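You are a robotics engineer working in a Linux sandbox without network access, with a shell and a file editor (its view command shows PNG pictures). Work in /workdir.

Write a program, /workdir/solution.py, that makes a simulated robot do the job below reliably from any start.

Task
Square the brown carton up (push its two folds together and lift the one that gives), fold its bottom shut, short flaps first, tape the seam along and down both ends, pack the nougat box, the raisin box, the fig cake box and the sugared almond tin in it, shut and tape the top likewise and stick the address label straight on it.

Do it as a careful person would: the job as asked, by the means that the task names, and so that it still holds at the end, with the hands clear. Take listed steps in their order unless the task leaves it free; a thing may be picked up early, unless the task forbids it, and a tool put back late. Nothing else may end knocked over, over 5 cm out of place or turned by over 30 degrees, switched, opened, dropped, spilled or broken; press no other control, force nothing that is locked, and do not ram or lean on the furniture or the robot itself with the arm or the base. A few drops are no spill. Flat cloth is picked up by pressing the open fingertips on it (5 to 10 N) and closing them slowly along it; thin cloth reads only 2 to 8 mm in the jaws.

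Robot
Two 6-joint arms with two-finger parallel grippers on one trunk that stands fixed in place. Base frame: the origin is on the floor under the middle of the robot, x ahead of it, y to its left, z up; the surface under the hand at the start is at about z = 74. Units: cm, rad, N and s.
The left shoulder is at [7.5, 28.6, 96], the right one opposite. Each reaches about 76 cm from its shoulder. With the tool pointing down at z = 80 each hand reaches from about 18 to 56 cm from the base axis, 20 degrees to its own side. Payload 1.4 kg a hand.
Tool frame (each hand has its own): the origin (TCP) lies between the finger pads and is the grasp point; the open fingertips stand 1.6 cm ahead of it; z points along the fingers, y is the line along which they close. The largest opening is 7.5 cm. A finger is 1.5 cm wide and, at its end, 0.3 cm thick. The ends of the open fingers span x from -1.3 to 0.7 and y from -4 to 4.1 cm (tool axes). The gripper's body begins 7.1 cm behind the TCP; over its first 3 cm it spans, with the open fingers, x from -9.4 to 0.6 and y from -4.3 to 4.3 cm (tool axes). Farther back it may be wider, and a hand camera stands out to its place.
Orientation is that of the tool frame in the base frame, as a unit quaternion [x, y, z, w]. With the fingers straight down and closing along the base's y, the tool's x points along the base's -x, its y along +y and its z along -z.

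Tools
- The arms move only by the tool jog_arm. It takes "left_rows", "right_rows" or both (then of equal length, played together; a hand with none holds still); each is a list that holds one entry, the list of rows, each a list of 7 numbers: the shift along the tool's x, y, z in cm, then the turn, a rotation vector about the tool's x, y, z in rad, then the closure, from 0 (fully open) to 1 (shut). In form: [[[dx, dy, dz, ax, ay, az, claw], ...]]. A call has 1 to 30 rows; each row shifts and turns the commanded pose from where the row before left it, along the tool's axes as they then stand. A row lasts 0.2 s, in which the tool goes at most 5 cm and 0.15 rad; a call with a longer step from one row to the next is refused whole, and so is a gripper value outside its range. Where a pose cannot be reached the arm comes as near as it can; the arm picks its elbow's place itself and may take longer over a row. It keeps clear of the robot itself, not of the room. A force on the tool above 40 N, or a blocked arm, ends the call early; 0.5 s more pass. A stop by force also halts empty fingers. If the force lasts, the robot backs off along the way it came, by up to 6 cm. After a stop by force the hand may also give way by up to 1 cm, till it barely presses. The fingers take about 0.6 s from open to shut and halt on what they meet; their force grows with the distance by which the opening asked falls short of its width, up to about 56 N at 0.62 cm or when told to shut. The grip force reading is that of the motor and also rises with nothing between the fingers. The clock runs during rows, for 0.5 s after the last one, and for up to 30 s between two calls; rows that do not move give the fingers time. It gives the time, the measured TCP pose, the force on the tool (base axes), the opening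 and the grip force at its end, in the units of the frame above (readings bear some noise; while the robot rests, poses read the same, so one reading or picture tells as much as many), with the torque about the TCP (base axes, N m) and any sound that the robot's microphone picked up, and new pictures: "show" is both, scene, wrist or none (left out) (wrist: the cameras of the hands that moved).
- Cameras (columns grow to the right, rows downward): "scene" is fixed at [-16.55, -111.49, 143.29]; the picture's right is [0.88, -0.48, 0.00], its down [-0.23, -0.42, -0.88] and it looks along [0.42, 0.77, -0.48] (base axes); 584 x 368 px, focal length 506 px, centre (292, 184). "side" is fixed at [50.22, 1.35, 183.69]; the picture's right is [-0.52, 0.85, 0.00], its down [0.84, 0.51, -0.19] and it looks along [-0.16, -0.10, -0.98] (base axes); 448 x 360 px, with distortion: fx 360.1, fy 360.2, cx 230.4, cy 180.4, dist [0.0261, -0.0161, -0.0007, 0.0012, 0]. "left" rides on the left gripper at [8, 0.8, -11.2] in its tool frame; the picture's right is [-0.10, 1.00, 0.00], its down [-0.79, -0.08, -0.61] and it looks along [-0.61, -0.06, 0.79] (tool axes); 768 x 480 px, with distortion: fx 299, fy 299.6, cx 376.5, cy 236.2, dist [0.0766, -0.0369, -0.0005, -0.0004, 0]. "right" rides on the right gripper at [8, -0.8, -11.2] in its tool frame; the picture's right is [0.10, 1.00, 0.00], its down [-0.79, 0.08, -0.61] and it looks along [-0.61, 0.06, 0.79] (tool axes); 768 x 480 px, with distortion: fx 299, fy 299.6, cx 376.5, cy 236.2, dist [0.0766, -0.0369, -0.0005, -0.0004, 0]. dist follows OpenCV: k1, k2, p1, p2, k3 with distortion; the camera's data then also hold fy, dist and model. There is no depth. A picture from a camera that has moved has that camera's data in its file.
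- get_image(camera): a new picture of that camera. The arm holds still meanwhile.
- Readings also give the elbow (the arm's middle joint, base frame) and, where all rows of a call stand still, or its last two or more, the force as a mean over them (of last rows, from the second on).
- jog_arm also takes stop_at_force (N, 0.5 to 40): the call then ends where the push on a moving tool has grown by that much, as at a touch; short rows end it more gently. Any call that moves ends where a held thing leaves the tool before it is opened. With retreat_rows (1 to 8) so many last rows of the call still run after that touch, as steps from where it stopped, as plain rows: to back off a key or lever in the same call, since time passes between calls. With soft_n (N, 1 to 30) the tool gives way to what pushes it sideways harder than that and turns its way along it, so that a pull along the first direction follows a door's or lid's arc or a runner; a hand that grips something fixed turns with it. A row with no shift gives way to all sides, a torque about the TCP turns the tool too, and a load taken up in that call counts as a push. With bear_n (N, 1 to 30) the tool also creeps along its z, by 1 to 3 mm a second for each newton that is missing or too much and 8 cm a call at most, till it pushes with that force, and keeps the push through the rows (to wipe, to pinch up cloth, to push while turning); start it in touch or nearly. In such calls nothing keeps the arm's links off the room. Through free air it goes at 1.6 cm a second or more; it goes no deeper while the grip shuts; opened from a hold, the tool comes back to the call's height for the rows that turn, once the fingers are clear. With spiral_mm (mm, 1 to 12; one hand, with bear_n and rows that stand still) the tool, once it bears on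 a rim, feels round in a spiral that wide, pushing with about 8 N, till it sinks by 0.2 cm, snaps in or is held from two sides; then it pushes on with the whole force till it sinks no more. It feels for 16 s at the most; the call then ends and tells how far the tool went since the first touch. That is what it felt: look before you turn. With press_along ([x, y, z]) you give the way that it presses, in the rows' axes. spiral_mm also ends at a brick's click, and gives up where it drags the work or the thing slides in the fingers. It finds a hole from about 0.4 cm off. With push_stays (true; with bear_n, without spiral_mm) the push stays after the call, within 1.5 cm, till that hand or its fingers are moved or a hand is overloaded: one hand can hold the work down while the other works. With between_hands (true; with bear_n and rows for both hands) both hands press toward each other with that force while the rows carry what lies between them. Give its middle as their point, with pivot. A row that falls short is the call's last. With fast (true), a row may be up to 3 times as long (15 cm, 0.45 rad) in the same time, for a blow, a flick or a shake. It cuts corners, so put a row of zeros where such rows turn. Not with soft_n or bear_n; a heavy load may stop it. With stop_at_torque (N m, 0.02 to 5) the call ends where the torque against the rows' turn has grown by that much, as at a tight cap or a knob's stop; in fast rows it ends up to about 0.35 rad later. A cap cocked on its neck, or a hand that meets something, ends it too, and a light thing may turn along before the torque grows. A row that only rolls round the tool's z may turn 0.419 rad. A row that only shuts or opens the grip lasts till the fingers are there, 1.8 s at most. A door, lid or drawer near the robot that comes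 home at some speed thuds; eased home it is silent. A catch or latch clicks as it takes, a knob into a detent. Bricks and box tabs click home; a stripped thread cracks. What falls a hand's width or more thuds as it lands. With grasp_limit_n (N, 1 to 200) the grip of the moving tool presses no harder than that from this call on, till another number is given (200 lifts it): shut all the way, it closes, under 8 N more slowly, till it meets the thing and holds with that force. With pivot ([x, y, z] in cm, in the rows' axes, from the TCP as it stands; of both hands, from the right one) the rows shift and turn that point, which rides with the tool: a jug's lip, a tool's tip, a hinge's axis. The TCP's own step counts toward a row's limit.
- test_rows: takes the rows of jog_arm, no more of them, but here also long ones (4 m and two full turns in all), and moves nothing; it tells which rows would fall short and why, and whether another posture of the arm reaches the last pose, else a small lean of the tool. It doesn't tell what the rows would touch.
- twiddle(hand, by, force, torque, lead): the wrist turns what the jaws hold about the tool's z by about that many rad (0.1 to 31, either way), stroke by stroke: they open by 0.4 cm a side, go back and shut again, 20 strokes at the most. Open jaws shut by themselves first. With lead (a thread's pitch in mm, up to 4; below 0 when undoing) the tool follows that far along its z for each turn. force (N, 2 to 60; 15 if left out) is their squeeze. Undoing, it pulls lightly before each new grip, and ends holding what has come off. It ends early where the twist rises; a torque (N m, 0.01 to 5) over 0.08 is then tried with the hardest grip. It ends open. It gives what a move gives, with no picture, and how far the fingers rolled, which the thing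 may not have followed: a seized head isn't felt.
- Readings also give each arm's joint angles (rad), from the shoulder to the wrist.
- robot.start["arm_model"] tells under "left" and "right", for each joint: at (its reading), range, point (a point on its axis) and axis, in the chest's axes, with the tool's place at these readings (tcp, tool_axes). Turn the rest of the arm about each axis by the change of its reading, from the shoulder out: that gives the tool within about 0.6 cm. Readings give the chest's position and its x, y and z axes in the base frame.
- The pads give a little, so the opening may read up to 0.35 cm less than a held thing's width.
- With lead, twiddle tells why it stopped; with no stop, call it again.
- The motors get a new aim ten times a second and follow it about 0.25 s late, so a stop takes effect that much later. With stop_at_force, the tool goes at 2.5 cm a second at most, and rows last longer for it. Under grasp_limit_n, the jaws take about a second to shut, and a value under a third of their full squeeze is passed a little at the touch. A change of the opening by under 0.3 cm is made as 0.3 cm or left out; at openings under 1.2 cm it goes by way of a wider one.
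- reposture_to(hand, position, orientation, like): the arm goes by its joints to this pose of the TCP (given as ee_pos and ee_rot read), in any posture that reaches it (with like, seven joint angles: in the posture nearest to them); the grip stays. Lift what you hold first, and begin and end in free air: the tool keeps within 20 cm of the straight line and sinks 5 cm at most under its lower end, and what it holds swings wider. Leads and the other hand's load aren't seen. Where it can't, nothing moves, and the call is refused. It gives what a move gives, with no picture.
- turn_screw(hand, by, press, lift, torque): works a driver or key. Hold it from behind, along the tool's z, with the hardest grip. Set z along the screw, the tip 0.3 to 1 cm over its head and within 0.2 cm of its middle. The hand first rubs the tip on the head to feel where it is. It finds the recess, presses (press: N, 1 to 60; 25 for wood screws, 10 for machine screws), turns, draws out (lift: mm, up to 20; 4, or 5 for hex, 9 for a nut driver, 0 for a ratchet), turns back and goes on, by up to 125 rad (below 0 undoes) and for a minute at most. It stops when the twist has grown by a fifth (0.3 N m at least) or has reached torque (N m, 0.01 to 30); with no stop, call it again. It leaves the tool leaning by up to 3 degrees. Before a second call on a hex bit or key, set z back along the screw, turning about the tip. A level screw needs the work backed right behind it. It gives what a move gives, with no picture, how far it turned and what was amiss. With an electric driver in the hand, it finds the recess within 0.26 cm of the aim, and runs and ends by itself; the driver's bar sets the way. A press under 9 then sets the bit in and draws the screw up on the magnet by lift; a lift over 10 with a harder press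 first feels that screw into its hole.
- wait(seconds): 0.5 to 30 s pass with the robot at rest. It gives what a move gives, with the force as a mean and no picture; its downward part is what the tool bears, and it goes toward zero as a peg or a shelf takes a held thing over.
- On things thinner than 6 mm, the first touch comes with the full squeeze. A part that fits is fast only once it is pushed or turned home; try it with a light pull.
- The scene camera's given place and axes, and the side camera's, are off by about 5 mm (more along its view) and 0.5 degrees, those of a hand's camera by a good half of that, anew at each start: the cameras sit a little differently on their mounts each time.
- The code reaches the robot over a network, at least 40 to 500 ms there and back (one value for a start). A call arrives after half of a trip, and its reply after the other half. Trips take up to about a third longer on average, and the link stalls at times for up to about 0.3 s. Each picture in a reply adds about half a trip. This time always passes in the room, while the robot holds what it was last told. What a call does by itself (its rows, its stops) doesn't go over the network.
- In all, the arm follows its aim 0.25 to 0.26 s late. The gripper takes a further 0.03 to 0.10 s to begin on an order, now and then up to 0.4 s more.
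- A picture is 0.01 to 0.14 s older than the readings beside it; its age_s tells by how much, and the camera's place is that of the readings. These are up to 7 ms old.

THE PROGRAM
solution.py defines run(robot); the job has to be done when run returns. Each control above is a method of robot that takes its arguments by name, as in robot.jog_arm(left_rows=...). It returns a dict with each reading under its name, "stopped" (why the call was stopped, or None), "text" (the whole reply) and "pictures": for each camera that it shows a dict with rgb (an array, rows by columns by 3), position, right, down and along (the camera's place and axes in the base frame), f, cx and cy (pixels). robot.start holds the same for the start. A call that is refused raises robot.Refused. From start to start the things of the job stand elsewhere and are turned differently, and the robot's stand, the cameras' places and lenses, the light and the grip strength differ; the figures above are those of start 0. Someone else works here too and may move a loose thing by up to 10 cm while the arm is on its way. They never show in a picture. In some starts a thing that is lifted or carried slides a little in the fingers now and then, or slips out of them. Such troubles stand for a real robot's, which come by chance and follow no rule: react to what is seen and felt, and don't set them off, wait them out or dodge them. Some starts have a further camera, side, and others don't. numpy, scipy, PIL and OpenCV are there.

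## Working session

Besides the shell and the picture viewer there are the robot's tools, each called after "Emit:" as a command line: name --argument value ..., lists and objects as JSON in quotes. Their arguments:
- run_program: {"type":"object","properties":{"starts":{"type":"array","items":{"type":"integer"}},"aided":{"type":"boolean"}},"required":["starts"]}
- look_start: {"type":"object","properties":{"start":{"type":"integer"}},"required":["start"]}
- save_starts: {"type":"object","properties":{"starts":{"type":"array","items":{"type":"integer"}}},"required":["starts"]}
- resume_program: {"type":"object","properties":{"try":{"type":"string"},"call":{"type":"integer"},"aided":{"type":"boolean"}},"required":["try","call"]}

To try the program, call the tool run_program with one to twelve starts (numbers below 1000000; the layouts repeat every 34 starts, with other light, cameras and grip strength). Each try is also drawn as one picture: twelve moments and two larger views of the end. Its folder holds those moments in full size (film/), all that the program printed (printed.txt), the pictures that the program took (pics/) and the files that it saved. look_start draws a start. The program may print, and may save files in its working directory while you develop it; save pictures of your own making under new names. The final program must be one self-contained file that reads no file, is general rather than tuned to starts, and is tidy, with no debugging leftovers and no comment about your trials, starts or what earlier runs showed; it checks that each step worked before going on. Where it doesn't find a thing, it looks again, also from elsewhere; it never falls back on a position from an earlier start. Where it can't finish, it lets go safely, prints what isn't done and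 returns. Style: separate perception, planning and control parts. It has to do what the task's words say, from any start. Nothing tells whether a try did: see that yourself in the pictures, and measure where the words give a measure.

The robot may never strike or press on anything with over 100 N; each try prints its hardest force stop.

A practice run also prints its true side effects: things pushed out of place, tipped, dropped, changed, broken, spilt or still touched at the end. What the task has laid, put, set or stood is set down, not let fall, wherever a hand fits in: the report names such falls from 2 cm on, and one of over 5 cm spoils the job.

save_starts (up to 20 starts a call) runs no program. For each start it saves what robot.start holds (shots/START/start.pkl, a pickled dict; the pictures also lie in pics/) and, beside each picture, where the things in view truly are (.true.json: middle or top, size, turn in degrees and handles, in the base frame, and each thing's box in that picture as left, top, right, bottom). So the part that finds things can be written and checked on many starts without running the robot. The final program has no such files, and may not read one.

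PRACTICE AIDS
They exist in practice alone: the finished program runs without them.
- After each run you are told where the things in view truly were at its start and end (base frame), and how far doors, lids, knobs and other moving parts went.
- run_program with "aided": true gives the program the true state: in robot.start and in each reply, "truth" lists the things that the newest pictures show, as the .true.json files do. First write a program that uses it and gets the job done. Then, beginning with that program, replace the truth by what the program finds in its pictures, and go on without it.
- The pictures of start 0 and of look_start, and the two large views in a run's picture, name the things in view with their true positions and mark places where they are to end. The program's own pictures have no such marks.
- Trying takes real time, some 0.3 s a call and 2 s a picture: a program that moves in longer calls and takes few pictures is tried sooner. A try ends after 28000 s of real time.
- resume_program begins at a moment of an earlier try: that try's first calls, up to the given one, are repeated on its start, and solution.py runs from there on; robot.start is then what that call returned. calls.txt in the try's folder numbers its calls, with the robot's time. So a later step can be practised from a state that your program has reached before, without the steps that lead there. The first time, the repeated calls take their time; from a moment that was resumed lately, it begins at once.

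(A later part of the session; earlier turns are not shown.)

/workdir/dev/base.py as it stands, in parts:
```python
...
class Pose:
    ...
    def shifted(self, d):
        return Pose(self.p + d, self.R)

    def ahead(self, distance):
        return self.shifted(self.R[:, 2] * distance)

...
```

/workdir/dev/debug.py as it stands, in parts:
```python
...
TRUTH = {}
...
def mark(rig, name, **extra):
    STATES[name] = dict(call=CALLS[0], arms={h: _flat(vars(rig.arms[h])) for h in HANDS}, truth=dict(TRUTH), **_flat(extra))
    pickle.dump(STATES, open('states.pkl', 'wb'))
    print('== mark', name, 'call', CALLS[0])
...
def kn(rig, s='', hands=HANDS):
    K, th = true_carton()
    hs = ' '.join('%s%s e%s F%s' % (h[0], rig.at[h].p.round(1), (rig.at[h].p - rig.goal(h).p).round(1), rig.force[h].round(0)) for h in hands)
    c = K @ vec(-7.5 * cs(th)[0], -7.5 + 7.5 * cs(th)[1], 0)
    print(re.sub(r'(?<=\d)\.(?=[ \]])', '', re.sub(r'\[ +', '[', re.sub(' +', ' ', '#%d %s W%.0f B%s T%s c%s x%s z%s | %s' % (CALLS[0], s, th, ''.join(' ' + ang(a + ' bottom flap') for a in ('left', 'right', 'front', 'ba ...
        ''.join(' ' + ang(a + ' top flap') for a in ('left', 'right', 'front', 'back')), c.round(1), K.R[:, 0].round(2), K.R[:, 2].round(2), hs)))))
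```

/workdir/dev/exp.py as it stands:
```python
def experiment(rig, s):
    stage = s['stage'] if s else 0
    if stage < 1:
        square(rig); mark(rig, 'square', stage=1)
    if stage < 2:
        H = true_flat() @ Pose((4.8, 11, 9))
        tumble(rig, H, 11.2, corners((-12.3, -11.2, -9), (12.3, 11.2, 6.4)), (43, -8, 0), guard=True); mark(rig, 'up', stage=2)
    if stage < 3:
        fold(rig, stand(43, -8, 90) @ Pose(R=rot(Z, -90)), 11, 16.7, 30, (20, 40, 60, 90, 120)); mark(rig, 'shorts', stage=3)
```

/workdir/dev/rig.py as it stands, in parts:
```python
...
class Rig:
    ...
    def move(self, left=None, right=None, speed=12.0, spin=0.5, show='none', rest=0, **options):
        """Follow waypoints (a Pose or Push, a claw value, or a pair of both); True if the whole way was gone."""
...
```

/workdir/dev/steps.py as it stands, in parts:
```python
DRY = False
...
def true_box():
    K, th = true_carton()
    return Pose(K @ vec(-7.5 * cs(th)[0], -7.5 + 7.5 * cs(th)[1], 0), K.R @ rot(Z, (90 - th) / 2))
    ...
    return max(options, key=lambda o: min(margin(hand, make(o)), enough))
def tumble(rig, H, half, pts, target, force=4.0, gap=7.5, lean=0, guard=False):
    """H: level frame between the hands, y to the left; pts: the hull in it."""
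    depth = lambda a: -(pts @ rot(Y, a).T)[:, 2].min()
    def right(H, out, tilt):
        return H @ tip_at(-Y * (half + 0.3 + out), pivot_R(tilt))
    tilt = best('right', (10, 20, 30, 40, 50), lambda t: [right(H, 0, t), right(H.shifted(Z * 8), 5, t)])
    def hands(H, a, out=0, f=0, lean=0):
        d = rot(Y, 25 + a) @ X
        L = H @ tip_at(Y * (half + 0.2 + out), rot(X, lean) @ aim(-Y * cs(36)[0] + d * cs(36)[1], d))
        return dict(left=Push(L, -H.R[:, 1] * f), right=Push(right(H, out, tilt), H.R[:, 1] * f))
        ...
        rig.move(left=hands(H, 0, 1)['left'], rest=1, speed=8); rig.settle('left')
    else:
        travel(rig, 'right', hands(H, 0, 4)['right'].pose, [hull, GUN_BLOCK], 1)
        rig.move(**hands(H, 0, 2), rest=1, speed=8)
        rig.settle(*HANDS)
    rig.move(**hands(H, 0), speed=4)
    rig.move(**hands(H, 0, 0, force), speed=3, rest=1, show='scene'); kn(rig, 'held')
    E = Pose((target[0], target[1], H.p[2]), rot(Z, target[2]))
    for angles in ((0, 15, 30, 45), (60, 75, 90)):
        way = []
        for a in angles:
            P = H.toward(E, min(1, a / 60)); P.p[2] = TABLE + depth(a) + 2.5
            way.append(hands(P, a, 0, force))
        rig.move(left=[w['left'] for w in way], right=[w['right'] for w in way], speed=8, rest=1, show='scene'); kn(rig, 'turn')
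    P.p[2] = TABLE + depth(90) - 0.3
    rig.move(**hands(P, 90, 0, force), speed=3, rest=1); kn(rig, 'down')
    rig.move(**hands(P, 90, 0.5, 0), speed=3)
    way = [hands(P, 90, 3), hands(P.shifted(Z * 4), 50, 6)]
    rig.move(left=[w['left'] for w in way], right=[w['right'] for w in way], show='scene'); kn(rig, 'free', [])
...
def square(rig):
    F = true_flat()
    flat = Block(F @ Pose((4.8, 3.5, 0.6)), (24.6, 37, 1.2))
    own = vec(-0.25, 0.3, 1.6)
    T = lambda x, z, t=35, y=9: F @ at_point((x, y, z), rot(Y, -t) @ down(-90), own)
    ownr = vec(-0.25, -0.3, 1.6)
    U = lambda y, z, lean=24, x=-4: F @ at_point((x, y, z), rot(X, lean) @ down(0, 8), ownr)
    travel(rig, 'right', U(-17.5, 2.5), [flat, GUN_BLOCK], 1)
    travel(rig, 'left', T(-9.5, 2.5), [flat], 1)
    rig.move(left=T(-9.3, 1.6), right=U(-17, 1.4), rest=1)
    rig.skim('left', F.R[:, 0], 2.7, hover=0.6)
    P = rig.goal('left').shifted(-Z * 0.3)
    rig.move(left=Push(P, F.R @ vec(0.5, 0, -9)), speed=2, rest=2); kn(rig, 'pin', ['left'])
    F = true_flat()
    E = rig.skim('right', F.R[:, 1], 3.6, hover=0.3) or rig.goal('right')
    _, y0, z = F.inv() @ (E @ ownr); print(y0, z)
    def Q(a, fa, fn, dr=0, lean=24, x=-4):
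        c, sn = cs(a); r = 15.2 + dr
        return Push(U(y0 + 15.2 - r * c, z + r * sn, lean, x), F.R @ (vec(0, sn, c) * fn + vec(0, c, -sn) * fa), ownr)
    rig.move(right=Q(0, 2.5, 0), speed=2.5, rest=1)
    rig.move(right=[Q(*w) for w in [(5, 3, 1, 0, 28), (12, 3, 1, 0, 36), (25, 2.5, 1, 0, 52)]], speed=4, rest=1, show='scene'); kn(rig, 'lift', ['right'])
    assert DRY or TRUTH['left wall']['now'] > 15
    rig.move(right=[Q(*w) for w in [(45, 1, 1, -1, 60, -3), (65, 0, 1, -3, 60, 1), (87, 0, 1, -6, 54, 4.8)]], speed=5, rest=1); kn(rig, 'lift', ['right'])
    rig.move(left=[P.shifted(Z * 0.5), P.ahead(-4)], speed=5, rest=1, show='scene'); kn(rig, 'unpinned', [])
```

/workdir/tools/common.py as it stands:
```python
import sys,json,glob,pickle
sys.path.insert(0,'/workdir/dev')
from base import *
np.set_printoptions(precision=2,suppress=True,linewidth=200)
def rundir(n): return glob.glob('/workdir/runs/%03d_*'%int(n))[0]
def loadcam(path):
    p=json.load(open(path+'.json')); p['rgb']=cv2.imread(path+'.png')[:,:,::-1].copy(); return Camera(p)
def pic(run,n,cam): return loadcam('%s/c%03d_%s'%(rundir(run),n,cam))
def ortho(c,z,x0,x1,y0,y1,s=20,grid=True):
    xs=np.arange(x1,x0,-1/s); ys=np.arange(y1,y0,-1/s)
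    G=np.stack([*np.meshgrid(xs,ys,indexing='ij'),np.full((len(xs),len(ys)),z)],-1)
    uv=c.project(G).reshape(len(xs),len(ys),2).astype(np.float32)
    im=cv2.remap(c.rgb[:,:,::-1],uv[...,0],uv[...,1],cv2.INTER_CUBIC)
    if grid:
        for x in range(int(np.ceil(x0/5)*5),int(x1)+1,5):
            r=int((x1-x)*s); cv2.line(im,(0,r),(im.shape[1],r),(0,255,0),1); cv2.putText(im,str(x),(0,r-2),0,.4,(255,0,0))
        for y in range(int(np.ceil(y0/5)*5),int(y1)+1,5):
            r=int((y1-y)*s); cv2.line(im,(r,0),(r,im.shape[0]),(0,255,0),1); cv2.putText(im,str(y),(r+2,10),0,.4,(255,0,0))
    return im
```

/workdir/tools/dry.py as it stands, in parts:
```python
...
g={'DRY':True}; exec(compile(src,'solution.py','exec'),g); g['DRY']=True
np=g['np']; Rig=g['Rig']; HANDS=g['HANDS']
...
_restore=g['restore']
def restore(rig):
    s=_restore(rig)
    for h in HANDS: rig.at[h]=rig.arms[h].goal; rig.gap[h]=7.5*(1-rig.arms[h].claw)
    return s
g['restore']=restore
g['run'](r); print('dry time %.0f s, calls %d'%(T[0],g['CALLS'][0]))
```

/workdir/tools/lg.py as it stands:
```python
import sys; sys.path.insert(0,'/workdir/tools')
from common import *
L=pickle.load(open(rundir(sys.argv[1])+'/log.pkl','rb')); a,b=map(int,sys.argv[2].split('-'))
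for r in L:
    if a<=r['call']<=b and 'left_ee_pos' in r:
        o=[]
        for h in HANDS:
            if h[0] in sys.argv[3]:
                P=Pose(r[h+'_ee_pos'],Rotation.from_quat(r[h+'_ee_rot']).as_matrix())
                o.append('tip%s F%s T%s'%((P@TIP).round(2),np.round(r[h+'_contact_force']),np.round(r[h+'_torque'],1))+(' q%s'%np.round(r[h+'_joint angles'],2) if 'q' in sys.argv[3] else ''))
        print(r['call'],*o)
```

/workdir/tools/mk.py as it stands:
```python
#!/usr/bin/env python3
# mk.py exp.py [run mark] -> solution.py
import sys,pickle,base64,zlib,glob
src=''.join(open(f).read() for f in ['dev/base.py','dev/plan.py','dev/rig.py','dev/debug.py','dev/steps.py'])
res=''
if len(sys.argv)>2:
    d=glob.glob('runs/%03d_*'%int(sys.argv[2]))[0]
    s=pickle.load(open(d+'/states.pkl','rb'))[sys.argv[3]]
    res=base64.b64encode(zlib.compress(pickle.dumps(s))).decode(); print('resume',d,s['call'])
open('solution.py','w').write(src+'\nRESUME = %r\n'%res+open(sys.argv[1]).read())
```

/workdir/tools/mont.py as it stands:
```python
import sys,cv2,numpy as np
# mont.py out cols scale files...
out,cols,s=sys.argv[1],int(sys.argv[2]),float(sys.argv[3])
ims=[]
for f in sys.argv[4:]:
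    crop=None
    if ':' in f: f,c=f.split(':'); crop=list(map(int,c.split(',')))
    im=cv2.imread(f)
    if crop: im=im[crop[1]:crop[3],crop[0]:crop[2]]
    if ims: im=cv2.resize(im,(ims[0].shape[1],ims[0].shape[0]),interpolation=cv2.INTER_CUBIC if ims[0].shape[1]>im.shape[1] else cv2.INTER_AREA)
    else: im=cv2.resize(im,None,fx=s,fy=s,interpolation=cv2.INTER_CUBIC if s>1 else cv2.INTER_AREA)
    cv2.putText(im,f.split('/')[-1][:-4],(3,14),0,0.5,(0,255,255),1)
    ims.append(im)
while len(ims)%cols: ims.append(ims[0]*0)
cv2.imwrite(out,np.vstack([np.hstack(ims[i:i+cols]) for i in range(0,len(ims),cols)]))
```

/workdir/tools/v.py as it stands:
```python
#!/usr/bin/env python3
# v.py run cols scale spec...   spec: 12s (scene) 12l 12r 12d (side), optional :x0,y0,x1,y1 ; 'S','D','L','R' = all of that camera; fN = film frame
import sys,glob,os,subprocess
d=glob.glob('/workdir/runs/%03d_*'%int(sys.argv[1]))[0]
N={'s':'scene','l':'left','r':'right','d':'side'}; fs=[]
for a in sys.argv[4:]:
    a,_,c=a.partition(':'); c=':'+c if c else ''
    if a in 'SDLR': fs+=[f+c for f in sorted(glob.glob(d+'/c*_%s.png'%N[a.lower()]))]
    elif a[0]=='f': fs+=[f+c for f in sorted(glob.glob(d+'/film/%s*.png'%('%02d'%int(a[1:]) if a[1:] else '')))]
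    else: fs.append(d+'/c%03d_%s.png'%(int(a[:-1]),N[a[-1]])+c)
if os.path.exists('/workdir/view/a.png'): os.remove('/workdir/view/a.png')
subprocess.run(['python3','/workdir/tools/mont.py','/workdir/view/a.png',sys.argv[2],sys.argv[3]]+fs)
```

Emit:
run_program --starts '[8]' --aided true

```text
start 8: the program ran to its end; ended at 84 s after 55 calls; force stops 0; side effects: none; picture: runs/041_start8/film.png
truly, at the start (base frame, cm): brown carton middle [44.7, -4.5, 74.2], turned -90.0 degrees; nougat box middle [39.6, 37.1, 75.2], turned -98.0 degrees; brown carton inside top [40.5, -4.5, 81.8], turned -90.0 degrees; raisin box middle [32.9, 23.4, 75.8], turned 22.0 degrees; fig cake box middle [29.1, 12.1, 75.5], turned 95.0 degrees; sugared almond tin middle [50.3, 34.2, 76.9], turned -42.0 degrees; address label middle [55.2, 23.0, 81.5], turned -90.0 degrees; brown carton front bottom flap middle [36.1, -4.5, 74.2], turned to 0.0 degrees (shut 90.0, open 0.0); brown carton left bottom flap middle [36.5, -1.0, 74.8], turned to 0.0 degrees (shut 90.0, open 0.0); brown carton back bottom flap middle [36.1, -19.5, 75.1], turned to 0.0 degrees (shut 90.0, open 0.0); brown carton left wall middle [44.7, -1.0, 74.8], turned to 2.0 degrees (shut 90.0, open 0.0); brown carton right bottom flap middle [36.5, -23.0, 74.4], turned to -0.0 degrees (shut 90.0, open 0.0); label feeder middle [57.8, 23.0, 77.7], turned -90.0 degrees; brown carton back wall middle [44.7, -19.5, 75.1], turned to 178.0 degrees (shut 90.0, open 0.0); brown carton right wall middle [44.7, -23.0, 74.4], turned to 2.0 degrees (shut 90.0, open 0.0); brown carton left top flap middle [52.9, -1.0, 74.8], turned to 0.0 degrees (shut 90.0, open 0.0)
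truly, at the end (base frame, cm): brown carton middle [69.2, 18.7, 84.8], turned 27.0 degrees; nougat box middle [39.6, 37.1, 75.2], turned -98.0 degrees; brown carton inside top [66.3, 24.0, 78.5], turned 27.0 degrees; raisin box middle [32.9, 23.4, 75.8], turned 22.0 degrees; fig cake box middle [29.1, 12.1, 75.5], turned 95.0 degrees; sugared almond tin middle [50.3, 34.2, 76.9], turned -42.0 degrees; address label middle [55.2, 23.0, 81.5], turned -90.0 degrees; red tape gun middle [46.1, -43.6, 76.9], turned 10.0 degrees; label feeder middle [57.8, 23.0, 77.7], turned -90.0 degrees; brown carton left bottom flap middle [61.1, 24.6, 83.4], turned to 1.4 degrees (shut 90.0, open 0.0); brown carton left wall middle [64.7, 17.5, 81.2], turned to 27.7 degrees (shut 90.0, open 0.0); brown carton front bottom flap middle [65.4, 26.1, 87.1], turned to -1.0 degrees (shut 90.0, open 0.0); brown carton left top flap middle [68.3, 10.4, 79.1], turned to 0.3 degrees (shut 90.0, open 0.0); brown carton front top flap middle [73.0, 11.3, 82.5], turned to 1.3 degrees (shut 90.0, open 0.0); leaflet middle [81.6, -13.1, 87.3], turned -90.0 degrees; brown carton back bottom flap middle [76.1, 33.9, 79.7], turned to 0.5 degrees (shut 90.0, open 0.0)
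truly, parts that move: brown carton front bottom flap turns from 90 (shut) to 0 (open) degrees: 0 at the start, -1.1 to 0 on the way, -1 at the end; brown carton left bottom flap turns from 90 (shut) to 0 (open) degrees: 0 at the start, -0.2 to 1.4 on the way, 1.4 at the end; brown carton back bottom flap turns from 90 (shut) to 0 (open) degrees: 0 at the start, -0.7 to 0.5 on the way, 0.5 at the end; brown carton left wall turns from 90 (shut) to 0 (open) degrees: 2 at the start, 2 to 81.1 on the way, 27.7 at the end; brown carton right bottom flap turns from 90 (shut) to 0 (open) degrees: -0 at the start, -0.1 to 2.1 on the way, 1.3 at the end; brown carton back wall turns from 90 (shut) to 0 (open) degrees: 178 at the start, 98.9 to 178 on the way, 152.3 at the end; brown carton right wall turns from 90 (shut) to 0 (open) degrees: 2 at the start, 2 to 81.1 on the way, 44 at the end; brown carton left top flap turns from 90 (shut) to 0 (open) degrees: 0 at the start, 0 to 0.3 on the way, 0.3 at the end
travel right margin 0.98 [-0.32  0.52  2.07  0.54  0.44  0.28] room [11.17 -1.26]
travel left margin 0.96 [-1.25  0.82  1.65  0.45  0.57 -0.39] room [14.12 -0.37]
#22 pin W2 B -0 -0 -0 0 T 0~ ? 0 0~ c[45.7 -12.4 74.6] x[0.04 1 0 ] z[1 -0.04 -0.01] | l[32 -6.7 76 ] e[-0.2 -0.4 -0.1] F[-2 1 10]
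-15.42409342810925 0.28869679454929553
#42 lift W27 B -0 2 -1 -1 T 0~ -0 0~ 0~ c[45.7 -11.5 77.8] x[0.04 1 0.01] z[1 -0.04 -0.01] | r[35.3 -30.4 81.7] e[-0.3 0.1 -0.2] F[-2 -0 -1]
#43 lift W81 B -0 1 -1 -1 T 0~ -0 0~ 0 c[46.4 -5.1 81.8] x[-0.01 1 -0 ] z[1 0.01 -0.01] | r[45.1 -18.2 84.3] e[0.1 -0.6 -0.3] F[0 -4 -0]
#44 unpinned W44 B -0 1 -0 -1 T 0~ -0 0~ 0 c[45.9 -0.8 79.6] x[-0.1 0.99 0 ] z[0.99 0.1 -0 ] | 
== mark square call 44
#45 round W28 B 1 1~ -1 0 T 0 -0~ 1 0~ c[74.5 22.6 81.1] x[-0.89 -0.46 0.02] z[0.44 -0.86 -0.26] | 
#50 held W28 B 1 1~ -1 0 T 0 -0~ 1 0~ c[74.5 22.6 81.1] x[-0.89 -0.46 0.02] z[0.44 -0.86 -0.26] | l[42.9 16.1 83.6] e[-0.4 -1.2 0.3] F[0 0 1] r[45.7 -7 84.1] e[-0.6 1.1 0.2] F[0 -0 0]
#51 turn W28 B 1 1~ -1 0~ T 0 -0~ 1 0~ c[74.5 22.6 81.1] x[-0.89 -0.46 0.03] z[0.44 -0.86 -0.26] | l[42.7 6.6 93.3] e[-0.3 -1.4 1 ] F[-1 1 0] r[42.9 -16.4 92.8] e[-0.6 1.2 0.4] F[1 -0 -1]
#52 turn W28 B 1 1~ -1 0~ T 0 -0~ 1 0~ c[74.5 22.6 81.1] x[-0.89 -0.46 0.03] z[0.44 -0.86 -0.26] | l[43.2 3.5 90.2] e[-0.1 -1.4 0.8] F[-2 -0 -0] r[42.1 -19.6 90.3] e[-0.5 1.2 0.6] F[-0 -1 1]
#53 down W28 B 1 1~ -1 0~ T 0 -0~ 1 0~ c[74.5 22.6 81.1] x[-0.89 -0.46 0.03] z[0.44 -0.86 -0.26] | l[43.1 3.6 87.4] e[-0.2 -1.2 0.8] F[0 0 0] r[42.2 -19.6 87.6] e[-0.4 1.2 0.6] F[1 -0 0]
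#55 free W28 B 1 1~ -1 0 T 0 -0~ 1 0~ c[74.5 22.6 81.1] x[-0.89 -0.46 0.02] z[0.44 -0.86 -0.26] | 
== mark up call 55
travel right margin -0.89 [ 0.82  1.22  0.24  1.01 -0.48 -0.23] room [12.57 -3.28]
no route
```

```bash
cd /workdir; ls runs/041_start8/film; python3 tools/v.py 41 3 0.7 42s 44s 50s f7 f8 f9
```

```text
00_0s.png
01_12s.png
02_18s.png
03_29s.png
04_34s.png
05_44s.png
06_51s.png
07_65s.png
08_72s.png
09_76s.png
10_79s.png
11_84s.png
```

View /workdir/view/a.png

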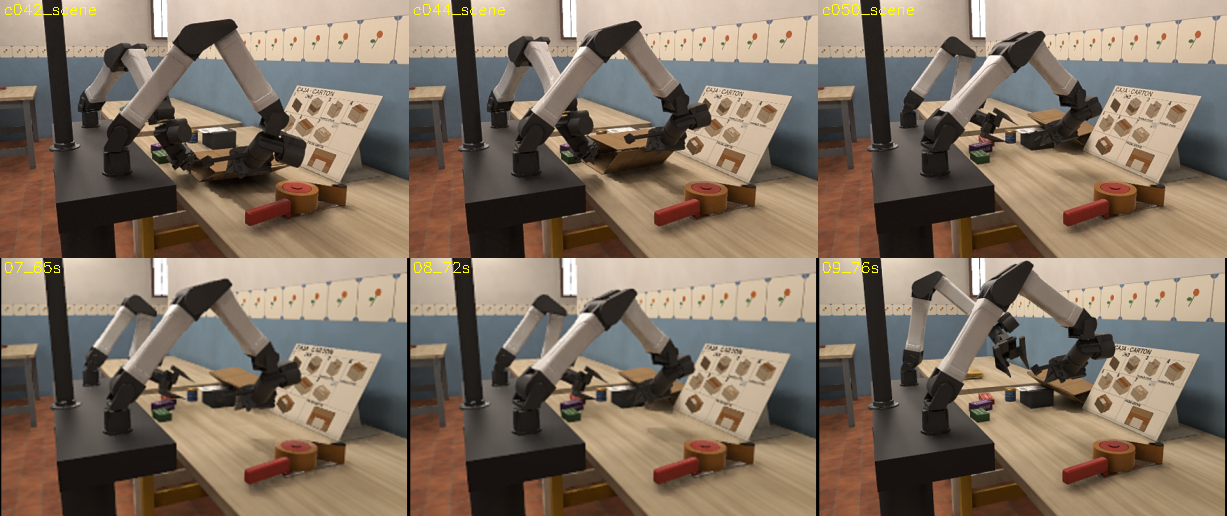

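```bash
cd /workdir; python3 - <<'E'
s=open('dev/steps.py').read()
i=s.index("    rig.move(right=[Q(*w) for w in [(45, 1"); j=s.index("    rig.move(left=[P.shifted(Z * 0.5), P.ahead(-4)]")
s=s[:i]+'''    rig.move(right=[Q(*w) for w in [(45, 1, 1, -1, 60, -3), (65, 0, 1, -2.5, 60, -2), (87, 0, 1, -3.5, 54, -1)]], speed=7, rest=1); kn(rig, 'lift', ['right'])
    for top in (110, 125, 135, 145):
        way = [Q(a, 0, 1, -3.5, 54 - 0.4 * (a - 87), -1) for a in np.linspace(87, top, 4)]
        rig.move(right=way, speed=8, rest=2); kn(rig, 'over', ['right'])
        rig.move(right=way[::-1] + [Q(68, 0, 0, -3.5, 54, -1)], speed=8, rest=2); kn(rig, 'back', [])
        if DRY or TRUTH['left wall']['now'] > 85: break
'''+s[j:]
s=s.replace("guard=False):\n    \"\"\"H:","guard=False):\n    \"\"\"H:")
open('dev/steps.py','w').write(s)
s=open('dev/exp.py').read()
s=s.replace(", guard=True","")
s=s.replace("    if stage < 2:\n","    assert DRY or 80 < TRUTH['left wall']['now'] < 100\n    if stage < 2:\n")
open('dev/exp.py','w').write(s)
E
python3 tools/mk.py dev/exp.py; python3 tools/dry.py 8
```

```text
travel right margin 0.98 [-0.32  0.52  2.07  0.54  0.44  0.28] room [11.17 -1.26]
travel left margin 0.96 [-1.25  0.82  1.65  0.45  0.57 -0.39] room [14.12 -0.37]
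-15.200000000000001 1.4000000000000057
== mark square call 12
== mark up call 23
== mark folded11 call 31
== mark shorts call 32
dry time 74 s, calls 32
```

Emit:
run_program --starts '[8]' --aided true

```text
start 8: the program ran to its end; ended at 66 s after 50 calls; force stops 0; side effects: pc carton right bottom is still touched; pc carton front bottom is still touched; picture: runs/042_start8/film.png
truly, at the start (base frame, cm): brown carton middle [44.7, -4.5, 74.2], turned -90.0 degrees; nougat box middle [39.6, 37.1, 75.2], turned -98.0 degrees; brown carton inside top [40.5, -4.5, 81.8], turned -90.0 degrees; raisin box middle [32.9, 23.4, 75.8], turned 22.0 degrees; fig cake box middle [29.1, 12.1, 75.5], turned 95.0 degrees; sugared almond tin middle [50.3, 34.2, 76.9], turned -42.0 degrees; address label middle [55.2, 23.0, 81.5], turned -90.0 degrees; brown carton front bottom flap middle [36.1, -4.5, 74.2], turned to 0.0 degrees (shut 90.0, open 0.0); brown carton left bottom flap middle [36.5, -1.0, 74.8], turned to 0.0 degrees (shut 90.0, open 0.0); brown carton back bottom flap middle [36.1, -19.5, 75.1], turned to 0.0 degrees (shut 90.0, open 0.0); brown carton left wall middle [44.7, -1.0, 74.8], turned to 2.0 degrees (shut 90.0, open 0.0); brown carton right bottom flap middle [36.5, -23.0, 74.4], turned to -0.0 degrees (shut 90.0, open 0.0); label feeder middle [57.8, 23.0, 77.7], turned -90.0 degrees; brown carton back wall middle [44.7, -19.5, 75.1], turned to 178.0 degrees (shut 90.0, open 0.0); brown carton right wall middle [44.7, -23.0, 74.4], turned to 2.0 degrees (shut 90.0, open 0.0); brown carton left top flap middle [52.9, -1.0, 74.8], turned to 0.0 degrees (shut 90.0, open 0.0)
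truly, at the end (base frame, cm): brown carton middle [46.1, -4.3, 74.2], turned -93.0 degrees; nougat box middle [39.6, 37.1, 75.2], turned -98.0 degrees; brown carton inside top [41.9, -4.1, 81.9], turned -93.0 degrees; raisin box middle [32.9, 23.4, 75.8], turned 22.0 degrees; fig cake box middle [29.1, 12.1, 75.5], turned 95.0 degrees; sugared almond tin middle [50.3, 34.2, 76.9], turned -42.0 degrees; address label middle [55.2, 23.0, 81.5], turned -90.0 degrees; brown carton front bottom flap middle [37.5, -3.9, 74.2], turned to 0.1 degrees (shut 90.0, open 0.0); brown carton right bottom flap middle [37.5, -11.8, 81.2], turned to 1.9 degrees (shut 90.0, open 0.0); brown carton right wall middle [45.7, -12.4, 81.3], turned to 114.6 degrees (shut 90.0, open 0.0); brown carton back bottom flap middle [37.8, 2.3, 88.2], turned to -0.3 degrees (shut 90.0, open 0.0); brown carton right top flap middle [53.9, -12.8, 81.3], turned to -0.0 degrees (shut 90.0, open 0.0); brown carton back wall middle [46.4, 1.9, 88.2], turned to 65.4 degrees (shut 90.0, open 0.0); brown carton left bottom flap middle [38.6, 10.4, 81.1], turned to -0.1 degrees (shut 90.0, open 0.0); brown carton front top flap middle [54.7, -4.8, 74.2], turned to 0.2 degrees (shut 90.0, open 0.0); brown carton back top flap middle [55.0, 1.5, 88.2], turned to 0.0 degrees (shut 90.0, open 0.0)
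truly, parts that move: brown carton front bottom flap turns from 90 (shut) to 0 (open) degrees: 0 at the start, -0.4 to 0.1 on the way, 0.1 at the end; brown carton left bottom flap turns from 90 (shut) to 0 (open) degrees: 0 at the start, -0.1 to 0 on the way, -0.1 at the end; brown carton back bottom flap turns from 90 (shut) to 0 (open) degrees: 0 at the start, -0.3 to 0 on the way, -0.3 at the end; brown carton left wall turns from 90 (shut) to 0 (open) degrees: 2 at the start, 2 to 110.2 on the way, 70.4 at the end; brown carton right bottom flap turns from 90 (shut) to 0 (open) degrees: -0 at the start, -0.1 to 3.9 on the way, 1.9 at the end; brown carton back wall turns from 90 (shut) to 0 (open) degrees: 178 at the start, 65.4 to 178 on the way, 65.4 at the end; brown carton right wall turns from 90 (shut) to 0 (open) degrees: 2 at the start, 2 to 114.6 on the way, 114.6 at the end; brown carton left top flap turns from 90 (shut) to 0 (open) degrees: 0 at the start, 0 to 0 on the way, 0 at the end
travel right margin 0.98 [-0.32  0.52  2.07  0.54  0.44  0.28] room [11.17 -1.26]
travel left margin 0.96 [-1.25  0.82  1.65  0.45  0.57 -0.39] room [14.12 -0.37]
#22 pin W2 B -0 -0 -0 0 T 0~ ? 0 0~ c[45.5 -12.1 74.6] x[0.06 1 0 ] z[1 -0.06 -0.01] | l[31.8 -6.2 76 ] e[-0.3 0.1 -0.2] F[-2 1 10]
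-15.39883235341392 0.21359299916382213
#45 lift W27 B -0 2 -0 -0 T 0~ -0 0~ 0~ c[45.5 -11.3 77.7] x[0.06 1 0 ] z[1 -0.06 -0.01] | r[35.6 -30.1 81.5] e[0.5 -0.1 -0.4] F[0 0 -1]
#46 lift W87 B -0 4 -0 -0 T 0~ -0 0~ 0 c[46 -4.8 81.9] x[0.05 1 0 ] z[1 -0.05 0 ] | r[38.6 -17.4 86.6] e[-0.3 -0.3 -0.5] F[2 -2 -2]
#47 over W110 B -0 4 -0 -0 T 0~ -0 0~ 0 c[46.2 -1.8 81.4] x[0.05 1 -0 ] z[1 -0.05 0 ] | r[39 -12.6 86.2] e[-0.2 -0.3 -0.3] F[-0 -2 -0]
#48 back W70 B -0 2 -0 -0 T 0~ -0 0~ 0 c[45.9 -6.9 81.5] x[0.05 1 0 ] z[1 -0.05 0 ] | 
!! #49 right row 9 (row 9: the arm would meet the other arm; short by 0.7 cm and 0.017 rad)
#50 abort W115 B -0 2 0 -0 T 0~ -0 0 0 c[46.2 -1.2 81.2] x[0.05 1 0 ] z[1 -0.05 0 ] | l[32 -6.1 76 ] e[-0.1 0.2 -0.3] F[-4 -3 15] r[39.2 -11.4 86 ] e[0.6 9.4 -0.2] F[-2 -12 5]
```

```bash
cd /workdir; python3 - <<'E'
s=open('dev/steps.py').read()
s=s.replace("(65, 0, 1, -2.5, 60, -2), (87, 0, 1, -3.5, 54, -1)]]","(65, 0, 1, -2.5, 60, 0.5), (87, 0, 1, -3.5, 54, 4)]]")
s=s.replace("for top in (110, 125, 135, 145):","for top in (125, 135, 145):").replace("54 - 0.4 * (a - 87), -1)","54 - 0.4 * (a - 87), 4)").replace("Q(68, 0, 0, -3.5, 54, -1)","Q(68, 0, 0, -3.5, 54, 4)")
s=s.replace("if DRY or TRUTH['left wall']['now'] > 85: break","if not DRY and TRUTH['left wall']['now'] > 85: break")
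s=s.replace("kn(rig, 'lift', ['right'])\n    for top","kn(rig, 'lift', ['right']); mark(rig, 'upright')\n    for top")
open('dev/steps.py','w').write(s)
E
python3 tools/mk.py dev/exp.py; python3 tools/dry.py 8
```

```text
travel right margin 0.98 [-0.32  0.52  2.07  0.54  0.44  0.28] room [11.17 -1.26]
travel left margin 0.96 [-1.25  0.82  1.65  0.45  0.57 -0.39] room [14.12 -0.37]
-15.200000000000001 1.4000000000000057
== mark upright call 9
== mark square call 16
== mark up call 27
== mark folded11 call 35
== mark shorts call 36
dry time 89 s, calls 36
```

Emit:
run_program --starts '[8]' --aided true

```text
start 8: the program ran to its end; ended at 126 s after 75 calls; force stops 0; side effects: none; picture: runs/043_start8/film.png
truly, at the start (base frame, cm): brown carton middle [44.7, -4.5, 74.2], turned -90.0 degrees; nougat box middle [39.6, 37.1, 75.2], turned -98.0 degrees; brown carton inside top [40.5, -4.5, 81.8], turned -90.0 degrees; raisin box middle [32.9, 23.4, 75.8], turned 22.0 degrees; fig cake box middle [29.1, 12.1, 75.5], turned 95.0 degrees; sugared almond tin middle [50.3, 34.2, 76.9], turned -42.0 degrees; address label middle [55.2, 23.0, 81.5], turned -90.0 degrees; brown carton front bottom flap middle [36.1, -4.5, 74.2], turned to 0.0 degrees (shut 90.0, open 0.0); brown carton left bottom flap middle [36.5, -1.0, 74.8], turned to 0.0 degrees (shut 90.0, open 0.0); brown carton back bottom flap middle [36.1, -19.5, 75.1], turned to 0.0 degrees (shut 90.0, open 0.0); brown carton left wall middle [44.7, -1.0, 74.8], turned to 2.0 degrees (shut 90.0, open 0.0); brown carton right bottom flap middle [36.5, -23.0, 74.4], turned to -0.0 degrees (shut 90.0, open 0.0); label feeder middle [57.8, 23.0, 77.7], turned -90.0 degrees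; brown carton back wall middle [44.7, -19.5, 75.1], turned to 178.0 degrees (shut 90.0, open 0.0); brown carton right wall middle [44.7, -23.0, 74.4], turned to 2.0 degrees (shut 90.0, open 0.0); brown carton left top flap middle [52.9, -1.0, 74.8], turned to 0.0 degrees (shut 90.0, open 0.0)
truly, at the end (base frame, cm): brown carton middle [46.2, -4.7, 74.2], turned -87.0 degrees; nougat box middle [39.6, 37.1, 75.2], turned -98.0 degrees; brown carton inside top [42.0, -4.9, 81.8], turned -87.0 degrees; raisin box middle [32.9, 23.4, 75.8], turned 22.0 degrees; fig cake box middle [29.1, 12.1, 75.5], turned 95.0 degrees; sugared almond tin middle [50.3, 34.2, 76.9], turned -42.0 degrees; address label middle [55.2, 23.0, 81.5], turned -90.0 degrees; brown carton back wall middle [46.8, -13.4, 86.7], turned to 125.9 degrees (shut 90.0, open 0.0); brown carton left wall middle [45.8, 2.1, 80.6], turned to 54.1 degrees (shut 90.0, open 0.0); brown carton right wall middle [47.1, -20.2, 80.3], turned to 54.1 degrees (shut 90.0, open 0.0); brown carton back top flap middle [55.4, -12.9, 86.7], turned to 0.1 degrees (shut 90.0, open 0.0); brown carton back bottom flap middle [38.1, -13.9, 86.7], turned to -0.3 degrees (shut 90.0, open 0.0); brown carton left top flap middle [54.1, 2.6, 80.6], turned to 0.0 degrees (shut 90.0, open 0.0); brown carton right top flap middle [55.4, -19.7, 80.3], turned to -0.0 degrees (shut 90.0, open 0.0); brown carton left bottom flap middle [37.6, 1.6, 80.6], turned to 0.1 degrees (shut 90.0, open 0.0); brown carton right bottom flap middle [38.9, -20.6, 80.4], turned to 1.3 degrees (shut 90.0, open 0.0)
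truly, parts that move: brown carton front bottom flap turns from 90 (shut) to 0 (open) degrees: 0 at the start, -0.8 to 0 on the way, -0 at the end; brown carton left bottom flap turns from 90 (shut) to 0 (open) degrees: 0 at the start, 0 to 0.2 on the way, 0.1 at the end; brown carton back bottom flap turns from 90 (shut) to 0 (open) degrees: 0 at the start, -0.4 to 0 on the way, -0.3 at the end; brown carton left wall turns from 90 (shut) to 0 (open) degrees: 2 at the start, 2 to 88.9 on the way, 54.1 at the end; brown carton right bottom flap turns from 90 (shut) to 0 (open) degrees: -0 at the start, -0.1 to 1.9 on the way, 1.3 at the end; brown carton back wall turns from 90 (shut) to 0 (open) degrees: 178 at the start, 45 to 178 on the way, 125.9 at the end; brown carton right wall turns from 90 (shut) to 0 (open) degrees: 2 at the start, 2 to 135 on the way, 54.1 at the end; brown carton left top flap turns from 90 (shut) to 0 (open) degrees: 0 at the start, 0 to 0 on the way, 0 at the end
1.4] x[0.02 1 0 ] z[1 -0.02 0 ] | 
#49 over W135 B 0 1 -0 -0 T 0~ -0 1 0 c[46.4 1.3 79.7] x[0.02 1 -0 ] z[1 -0.02 0 ] | r[44.3 -8.1 84.2] e[-0.2 0 0.2] F[-1 -2 2]
#50 back W79 B 0 1 -0 -0 T 0~ -0 1~ 0 c[46.3 -5.4 81.8] x[0.02 1 0 ] z[1 -0.02 0 ] | 
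#51 over W135 B 0 1 -0 -0 T 0~ -0 1 0 c[46.4 1.4 79.7] x[0.02 1 -0 ] z[1 -0.02 0 ] | r[44.5 -7.8 84 ] e[-0.1 -1.1 1.5] F[-3 -7 9]
#52 back W86 B 0 1 -0 -0 T 0~ -0 1~ 0 c[46.3 -4.5 81.9] x[0.02 1 0 ] z[1 -0.02 0 ] | 
#53 unpinned W86 B 0 1 -0 -0 T 0~ -0 1~ 0 c[46.3 -4.5 81.9] x[0.02 1 0 ] z[1 -0.02 0 ] | 
== mark square call 53
#55 round W86 B 0 1 -0~ -0 T 0 -0 1~ 0~ c[46.3 -4.4 81.9] x[0.02 1 0 ] z[1 -0.02 -0 ] | 
#61 held W89 B 0 1 -0~ -0 T 0 -0 1~ 0 c[46.4 -3.7 81.9] x[-0 1 0] z[1 0 -0] | l[45.8 8.7 83.4] e[-0 -0.3 0.1] F[-1 4 -0] r[45.8 -16.4 84.2] e[0.1 0.2 0.3] F[0 -4 -0]
#62 turn W84 B 0 1 -0~ -0 T 0 -0 1~ 0 c[46.3 -6 81.9] x[-0.07 1 -0 ] z[1 0.07 0 ] | l[43.3 4.4 93 ] e[-0.4 -1.5 0.8] F[-1 2 -0] r[43.2 -18.6 93.1] e[-0.2 1.2 0.6] F[0 1 -0]
#63 turn W73 B 0 1 -0~ -0 T 0 -0 1~ 0 c[46.4 -7.4 81.6] x[-0.07 1 0 ] z[1 0.07 0 ] | l[43.4 3.5 90.1] e[0.1 -1.3 0.7] F[-1 -1 0] r[42.2 -19.6 90.5] e[-0.4 1.2 0.8] F[-0 0 -0]
#64 down W60 B 0 1 -0~ -0 T 0 -0 1~ 0 c[46.5 -8.9 80.9] x[-0.07 1 0 ] z[1 0.07 0 ] | l[43.1 3.6 87.4] e[-0.2 -1.2 0.7] F[0 0 0] r[42.4 -19.4 88.9] e[-0.2 1.4 2 ] F[1 -1 2]
#66 free W54 B 0 1 -0~ -0 T 0 -0 1~ 0 c[46.4 -9.4 80.5] x[-0.06 1 0.01] z[1 0.06 -0 ] | 
== mark up call 66
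#70 fold20 W54 B 0 1 -0~ -0 T 0 -0 1~ 0 c[46.4 -9.4 80.5] x[-0.06 1 0.01] z[1 0.06 -0 ] | l[46.1 0.6 95.9] e[-0.6 -1.1 -0.4] F[-2 1 0] r[47.2 -19.2 96.1] e[-0.7 1.2 -0.3] F[1 -1 0]
#71 fold40 W54 B 0 1 -0~ -0 T 0 -0 1~ 0 c[46.4 -9.4 80.5] x[-0.06 1 0.01] z[1 0.06 -0 ] | l[45.6 -1.4 94.3] e[-1.1 -1.1 -1.5] F[-2 0 -0] r[46.6 -17.2 95 ] e[-1.1 1.3 -0.8] F[2 -2 0]
#72 fold60 W54 B 0 1 -0~ -0 T 0 -0 1~ 0 c[46.4 -9.4 80.5] x[-0.06 1 0.01] z[1 0.06 -0 ] | l[45.2 -2.2 92.5] e[-1.5 0 -2.6] F[-1 1 -0] r[46.1 -16.1 93.4] e[-1.4 0.4 -1.6] F[-1 -0 -1]
#73 fold90 W54 B 0 1 -0~ -0 T 0 -0 1~ 0 c[46.4 -9.4 80.5] x[-0.06 1 0.01] z[1 0.06 -0 ] | l[44.7 -1.4 88.5] e[-2.1 1.8 -3.8] F[-0 1 1] r[46.2 -16.6 90.1] e[-1.3 -1 -2.2] F[-0 0 -0]
#74 fold120 W46 B 0 1 -0~ -0 T 0 -0 1~ 0 c[46.5 -9.9 79.8] x[-0.06 1 0.01] z[1 0.06 -0 ] | l[44.8 0.4 85.6] e[-1.9 2.9 -4 ] F[1 -0 1] r[46.4 -18.3 87.6] e[-1.1 -2 -2 ] F[-1 0 2]
== mark folded11 call 74
#75 free W54 B 0 1 -0~ -0 T 0 -0 1~ 0 c[46.5 -9 80.5] x[-0.06 1 0.01] z[1 0.06 -0 ] | 
== mark shorts call 75
```

```bash
cd /workdir; head -c 1500 runs/043_start8/printed.txt | tail -c 900; echo; python3 tools/lg.py 43 58-63 lr; python3 tools/v.py 43 2 2 61s:180,100,480,300 62s:180,100,480,300
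```

```text
== mark upright call 46
#47 over W124 B 0 1 -0 -0 T 0~ -0 1 0 c[46.4 0.3 80.6] x[0.02 1 0 ] z[1 -0.02 -0 ] | r[44.4 -10 85.2] e[-0.1 -0.2 -0.1] F[-2 -1 1]
#48 back W69 B 0 1 -0 -0 T 0~ -0 1~ 0 c[46.2 -6.6 81.4] x[0.02 1 0 ] z[1 -0.02 0 ] | 
#49 over W135 B 0 1 -0 -0 T 0~ -0 1 0 c[46.4 1.3 79.7] x[0.02 1 -0 ] z[1 -0.02 0 ] | r[44.3 -8.1 84.2] e[-0.2 0 0.2] F[-1 -2 2]
#50 back W79 B 0 1 -0 -0 T 0~ -0 1~ 0 c[46.3 -5.4 81.8] x[0.02 1 0 ] z[1 -0.02 0 ] | 
#51 over W135 B 0 1 -0 -0 T 0~ -0 1 0 c[46.4 1.4 79.7] x[0.02 1 -0 ] z[1 -0.02 0 ] | r[44.5 -7.8 84 ] e[-0.1 -1.1 1.5] F[-3 -7 9]
#52 back W86 B 0 1 -0 -0 T 0~ -0 1~ 0 c[46.3 -4.5 81.9] x[0.02 1 0 ] z[1 -0.02 0 ] | 
#53 unpinned W86 B 0 1 -0 -0 T 0~ -0 1~ 0 c[46.3 -4.5 81.9] x[0.02 1 0 ] z[1 -0.02 0 ] | 
== mark square call 53
#55 round W86 B 0 1 -0~ -0 T 0 -0 1~ 0~ c[46.3 -4.4 81.9] x[0.02 1 0 ] z[1 -0.02 -0 ] | 
#61 held W89 B 0 1 -0~ -0 T
58 tip[46.46  9.51 82.77] F[ 1.  0. -1.] T[-0.  -0.1 -0. ] tip[ 45.93 -17.34  82.92] F[ 1. -1. -0.] T[0.1 0.  0. ]
59 tip[46.44  9.48 82.58] F[ 0. -1. -1.] T[ 0. -0.  0.] tip[ 45.96 -17.34  82.96] F[0. 0. 0.] T[ 0. -0. -0.]
60 tip[46.54  7.57 83.  ] F[-1.  0.  0.] T[-0. -0.  0.] tip[ 46.35 -15.41  83.3 ] F[ 2. -1. -0.] T[-0. -0. -0.]
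61 tip[46.45  7.22 83.08] F[-1.  4. -0.] T[ 0. -0. -0.] tip[ 46.23 -15.13  83.26] F[ 0. -4. -0.] T[-0.1 -0.   0. ]
62 tip[43.44  2.93 92.43] F[-1.  2. -0.] T[ 0.  -0.1  0. ] tip[ 43.55 -17.27  92.24] F[ 0.  1. -0.] T[-0. -0. -0.]
63 tip[43.07  2.06 89.55] F[-1. -1.  0.] T[-0.  0. -0.] tip[ 42.61 -18.24  89.62] F[-0.  0. -0.] T[-0. -0. -0.]
```

View /workdir/view/a.png

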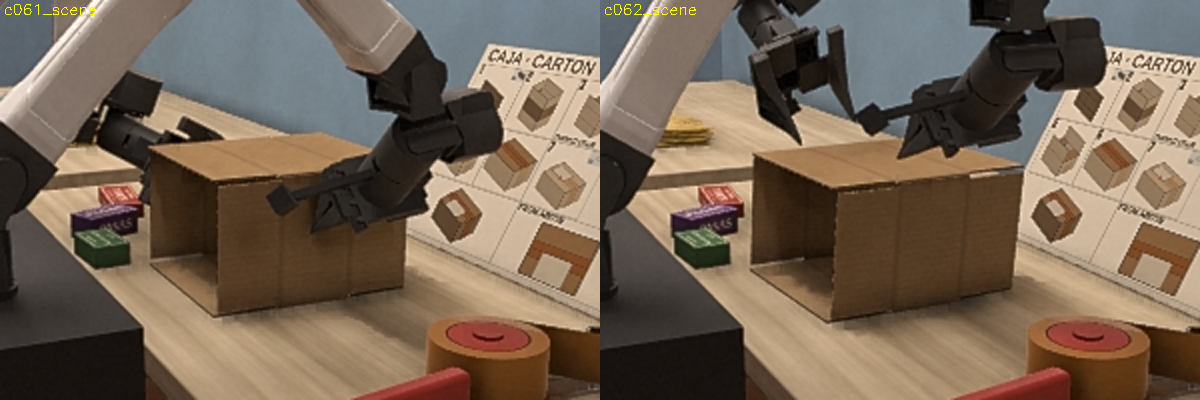

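```bash
cd /workdir
python3 - <<'E'
s=open('dev/steps.py').read()
s=s.replace("target, force=4.0,","target, force=9.0,")
s=s.replace("for angles in ((0, 15, 30, 45), (60, 75, 90)):","for angles in ((0,), (15, 30, 45), (60, 75, 90)):")
s=s.replace("rest=1, show='scene'); kn(rig, 'turn')","rest=1, show='scene'); kn(rig, 'turn'); assert DRY or true_box().p[2] > 83")
open('dev/steps.py','w').write(s)
E
python3 tools/mk.py dev/exp.py 43 square; python3 tools/dry.py 8
```

```text
resume runs/043_start8 53
travel left margin -0.21 [-0.37  0.73  2.85 -1.74 -0.42 -1.33] room [-2.27 -1.67]
no route
dry time 0 s, calls 53
```

Emit:
resume_program --try "043_start8" --call 53 --aided true

```text
start 8: the program ran to its end; ended at 100 s after 9 calls; force stops 0; side effects: none; picture: runs/044_start8/film.png
truly, at the start (base frame, cm): brown carton middle [44.7, -4.5, 74.2], turned -90.0 degrees; nougat box middle [39.6, 37.1, 75.2], turned -98.0 degrees; brown carton inside top [40.5, -4.5, 81.8], turned -90.0 degrees; raisin box middle [32.9, 23.4, 75.8], turned 22.0 degrees; fig cake box middle [29.1, 12.1, 75.5], turned 95.0 degrees; sugared almond tin middle [50.3, 34.2, 76.9], turned -42.0 degrees; address label middle [55.2, 23.0, 81.5], turned -90.0 degrees; brown carton front bottom flap middle [36.1, -4.5, 74.2], turned to 0.0 degrees (shut 90.0, open 0.0); brown carton left bottom flap middle [36.5, -1.0, 74.8], turned to 0.0 degrees (shut 90.0, open 0.0); brown carton back bottom flap middle [36.1, -19.5, 75.1], turned to 0.0 degrees (shut 90.0, open 0.0); brown carton left wall middle [44.7, -1.0, 74.8], turned to 2.0 degrees (shut 90.0, open 0.0); brown carton right bottom flap middle [36.5, -23.0, 74.4], turned to -0.0 degrees (shut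 90.0, open 0.0); label feeder middle [57.8, 23.0, 77.7], turned -90.0 degrees; brown carton back wall middle [44.7, -19.5, 75.1], turned to 178.0 degrees (shut 90.0, open 0.0); brown carton right wall middle [44.7, -23.0, 74.4], turned to 2.0 degrees (shut 90.0, open 0.0); brown carton left top flap middle [52.9, -1.0, 74.8], turned to 0.0 degrees (shut 90.0, open 0.0)
truly, at the end (base frame, cm): brown carton middle [44.5, -2.4, 74.2], turned -94.0 degrees; nougat box middle [39.6, 37.1, 75.2], turned -98.0 degrees; brown carton inside top [40.3, -2.1, 81.8], turned -94.0 degrees; raisin box middle [32.9, 23.4, 75.8], turned 22.0 degrees; fig cake box middle [29.1, 12.1, 75.5], turned 95.0 degrees; sugared almond tin middle [50.3, 34.2, 76.9], turned -42.0 degrees; address label middle [55.2, 23.0, 81.5], turned -90.0 degrees; brown carton back wall middle [44.2, -5.9, 89.1], turned to 103.7 degrees (shut 90.0, open 0.0); brown carton back bottom flap middle [35.6, -5.3, 89.1], turned to -0.2 degrees (shut 90.0, open 0.0); brown carton right wall middle [43.5, -15.3, 81.6], turned to 76.3 degrees (shut 90.0, open 0.0); brown carton left wall middle [45.1, 7.0, 81.7], turned to 76.3 degrees (shut 90.0, open 0.0); brown carton left bottom flap middle [36.9, 7.6, 81.7], turned to 0.1 degrees (shut 90.0, open 0.0); brown carton right bottom flap middle [35.3, -14.6, 81.6], turned to 1.4 degrees (shut 90.0, open 0.0); brown carton back top flap middle [52.8, -6.6, 89.1], turned to 0.1 degrees (shut 90.0, open 0.0); brown carton right top flap middle [51.7, -15.9, 81.6], turned to -0.0 degrees (shut 90.0, open 0.0); brown carton left top flap middle [53.4, 6.4, 81.7], turned to 0.0 degrees (shut 90.0, open 0.0)
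truly, parts that move: brown carton front bottom flap turns from 90 (shut) to 0 (open) degrees: 0 at the start, -0.8 to 0 on the way, -0 at the end; brown carton left bottom flap turns from 90 (shut) to 0 (open) degrees: 0 at the start, 0 to 0.2 on the way, 0.1 at the end; brown carton back bottom flap turns from 90 (shut) to 0 (open) degrees: 0 at the start, -0.4 to 0 on the way, -0.2 at the end; brown carton left wall turns from 90 (shut) to 0 (open) degrees: 2 at the start, 2 to 135 on the way, 76.3 at the end; brown carton right bottom flap turns from 90 (shut) to 0 (open) degrees: -0 at the start, -0.1 to 1.9 on the way, 1.4 at the end; brown carton back wall turns from 90 (shut) to 0 (open) degrees: 178 at the start, 45 to 178 on the way, 103.7 at the end; brown carton right wall turns from 90 (shut) to 0 (open) degrees: 2 at the start, 2 to 135 on the way, 76.3 at the end; brown carton left top flap turns from 90 (shut) to 0 (open) degrees: 0 at the start, 0 to 0 on the way, 0 at the end
#54 round W86 B 0 1 -0~ -0 T 0 -0 1~ 0~ c[46.3 -4.4 81.9] x[0.02 1 0 ] z[1 -0.02 -0 ] | 
#60 held W88 B 0 1 -0~ -0 T 0 -0 1~ 0 c[46.2 -4.8 81.9] x[0.02 1 0 ] z[1 -0.02 -0 ] | l[45.4 7.5 83.2] e[-0.4 -0.4 -0.1] F[1 8 -1] r[44.7 -17.4 84.3] e[0.1 0.4 0.3] F[-0 -8 -0]
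#61 turn W90 B 0 1 -0~ -0 T 0 -0 1~ 0 c[46.1 -4.8 84.5] x[0.03 1 0.03] z[1 -0.03 0.01] | l[45.5 7.4 86.1] e[-0.4 -0.4 0.3] F[2 7 -1] r[44.4 -17.3 86.6] e[-0.1 0.4 0.1] F[-0 -8 1]
#62 turn W76 B 0 1 -0~ -0 T 0 -0 1~ 0 c[44.3 -4.2 81.7] x[0.07 1 0 ] z[1 -0.07 0 ] | l[42.5 2.4 94.4] e[-1.2 -3.2 2.1] F[-2 0 0] r[42.6 -17.5 93.8] e[-0.5 2.5 1.3] F[-0 -0 -0]
Traceback (most recent call last):
  File "solution.py", line 572, in run
    experiment(rig, restore(rig))
    ~~~~~~~~~~^^^^^^^^^^^^^^^^^^^
  File "solution.py", line 766, in experiment
    tumble(rig, H, 11.2, corners((-12.3, -11.2, -9), (12.3, 11.2, 6.4)), (43, -8, 0)); mark(rig, 'up', stage=2)
    ~~~~~~^^^^^^^^^^^^^^^^^^^^^^^^^^^^^^^^^^^^^^^^^^^^^^^^^^^^^^^^^^^^^^^^^^^^^^^^^^^
  File "solution.py", line 666, in tumble
    rig.move(left=[w['left'] for w in way], right=[w['right'] for w in way], speed=8, rest=1, show='scene'); kn(rig, 'turn'); assert DRY or true_box().p[2] > 83
                                                                                                                                     ^^^^^^^^^^^^^^^^^^^^^^^^^^^
AssertionError
```

```bash
cd /workdir; python3 - <<'E'
s=open('dev/steps.py').read()
s=s.replace("for angles in ((0,), (15, 30, 45), (60, 75, 90)):","for angles in [(a,) for a in range(0, 91, 10)]:")
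open('dev/steps.py','w').write(s)
s=open('tools/dry.py').read()
s=s.replace("    s=_restore(rig)\n","    s=_restore(rig)\n    if s:\n        g['TRUTH'].update(s['truth'])\n")
open('tools/dry.py','w').write(s)
E
python3 tools/mk.py dev/exp.py 43 square; python3 tools/dry.py 8
```

```text
resume runs/043_start8 53
== mark up call 72
== mark folded11 call 80
== mark shorts call 81
dry time 55 s, calls 81
```

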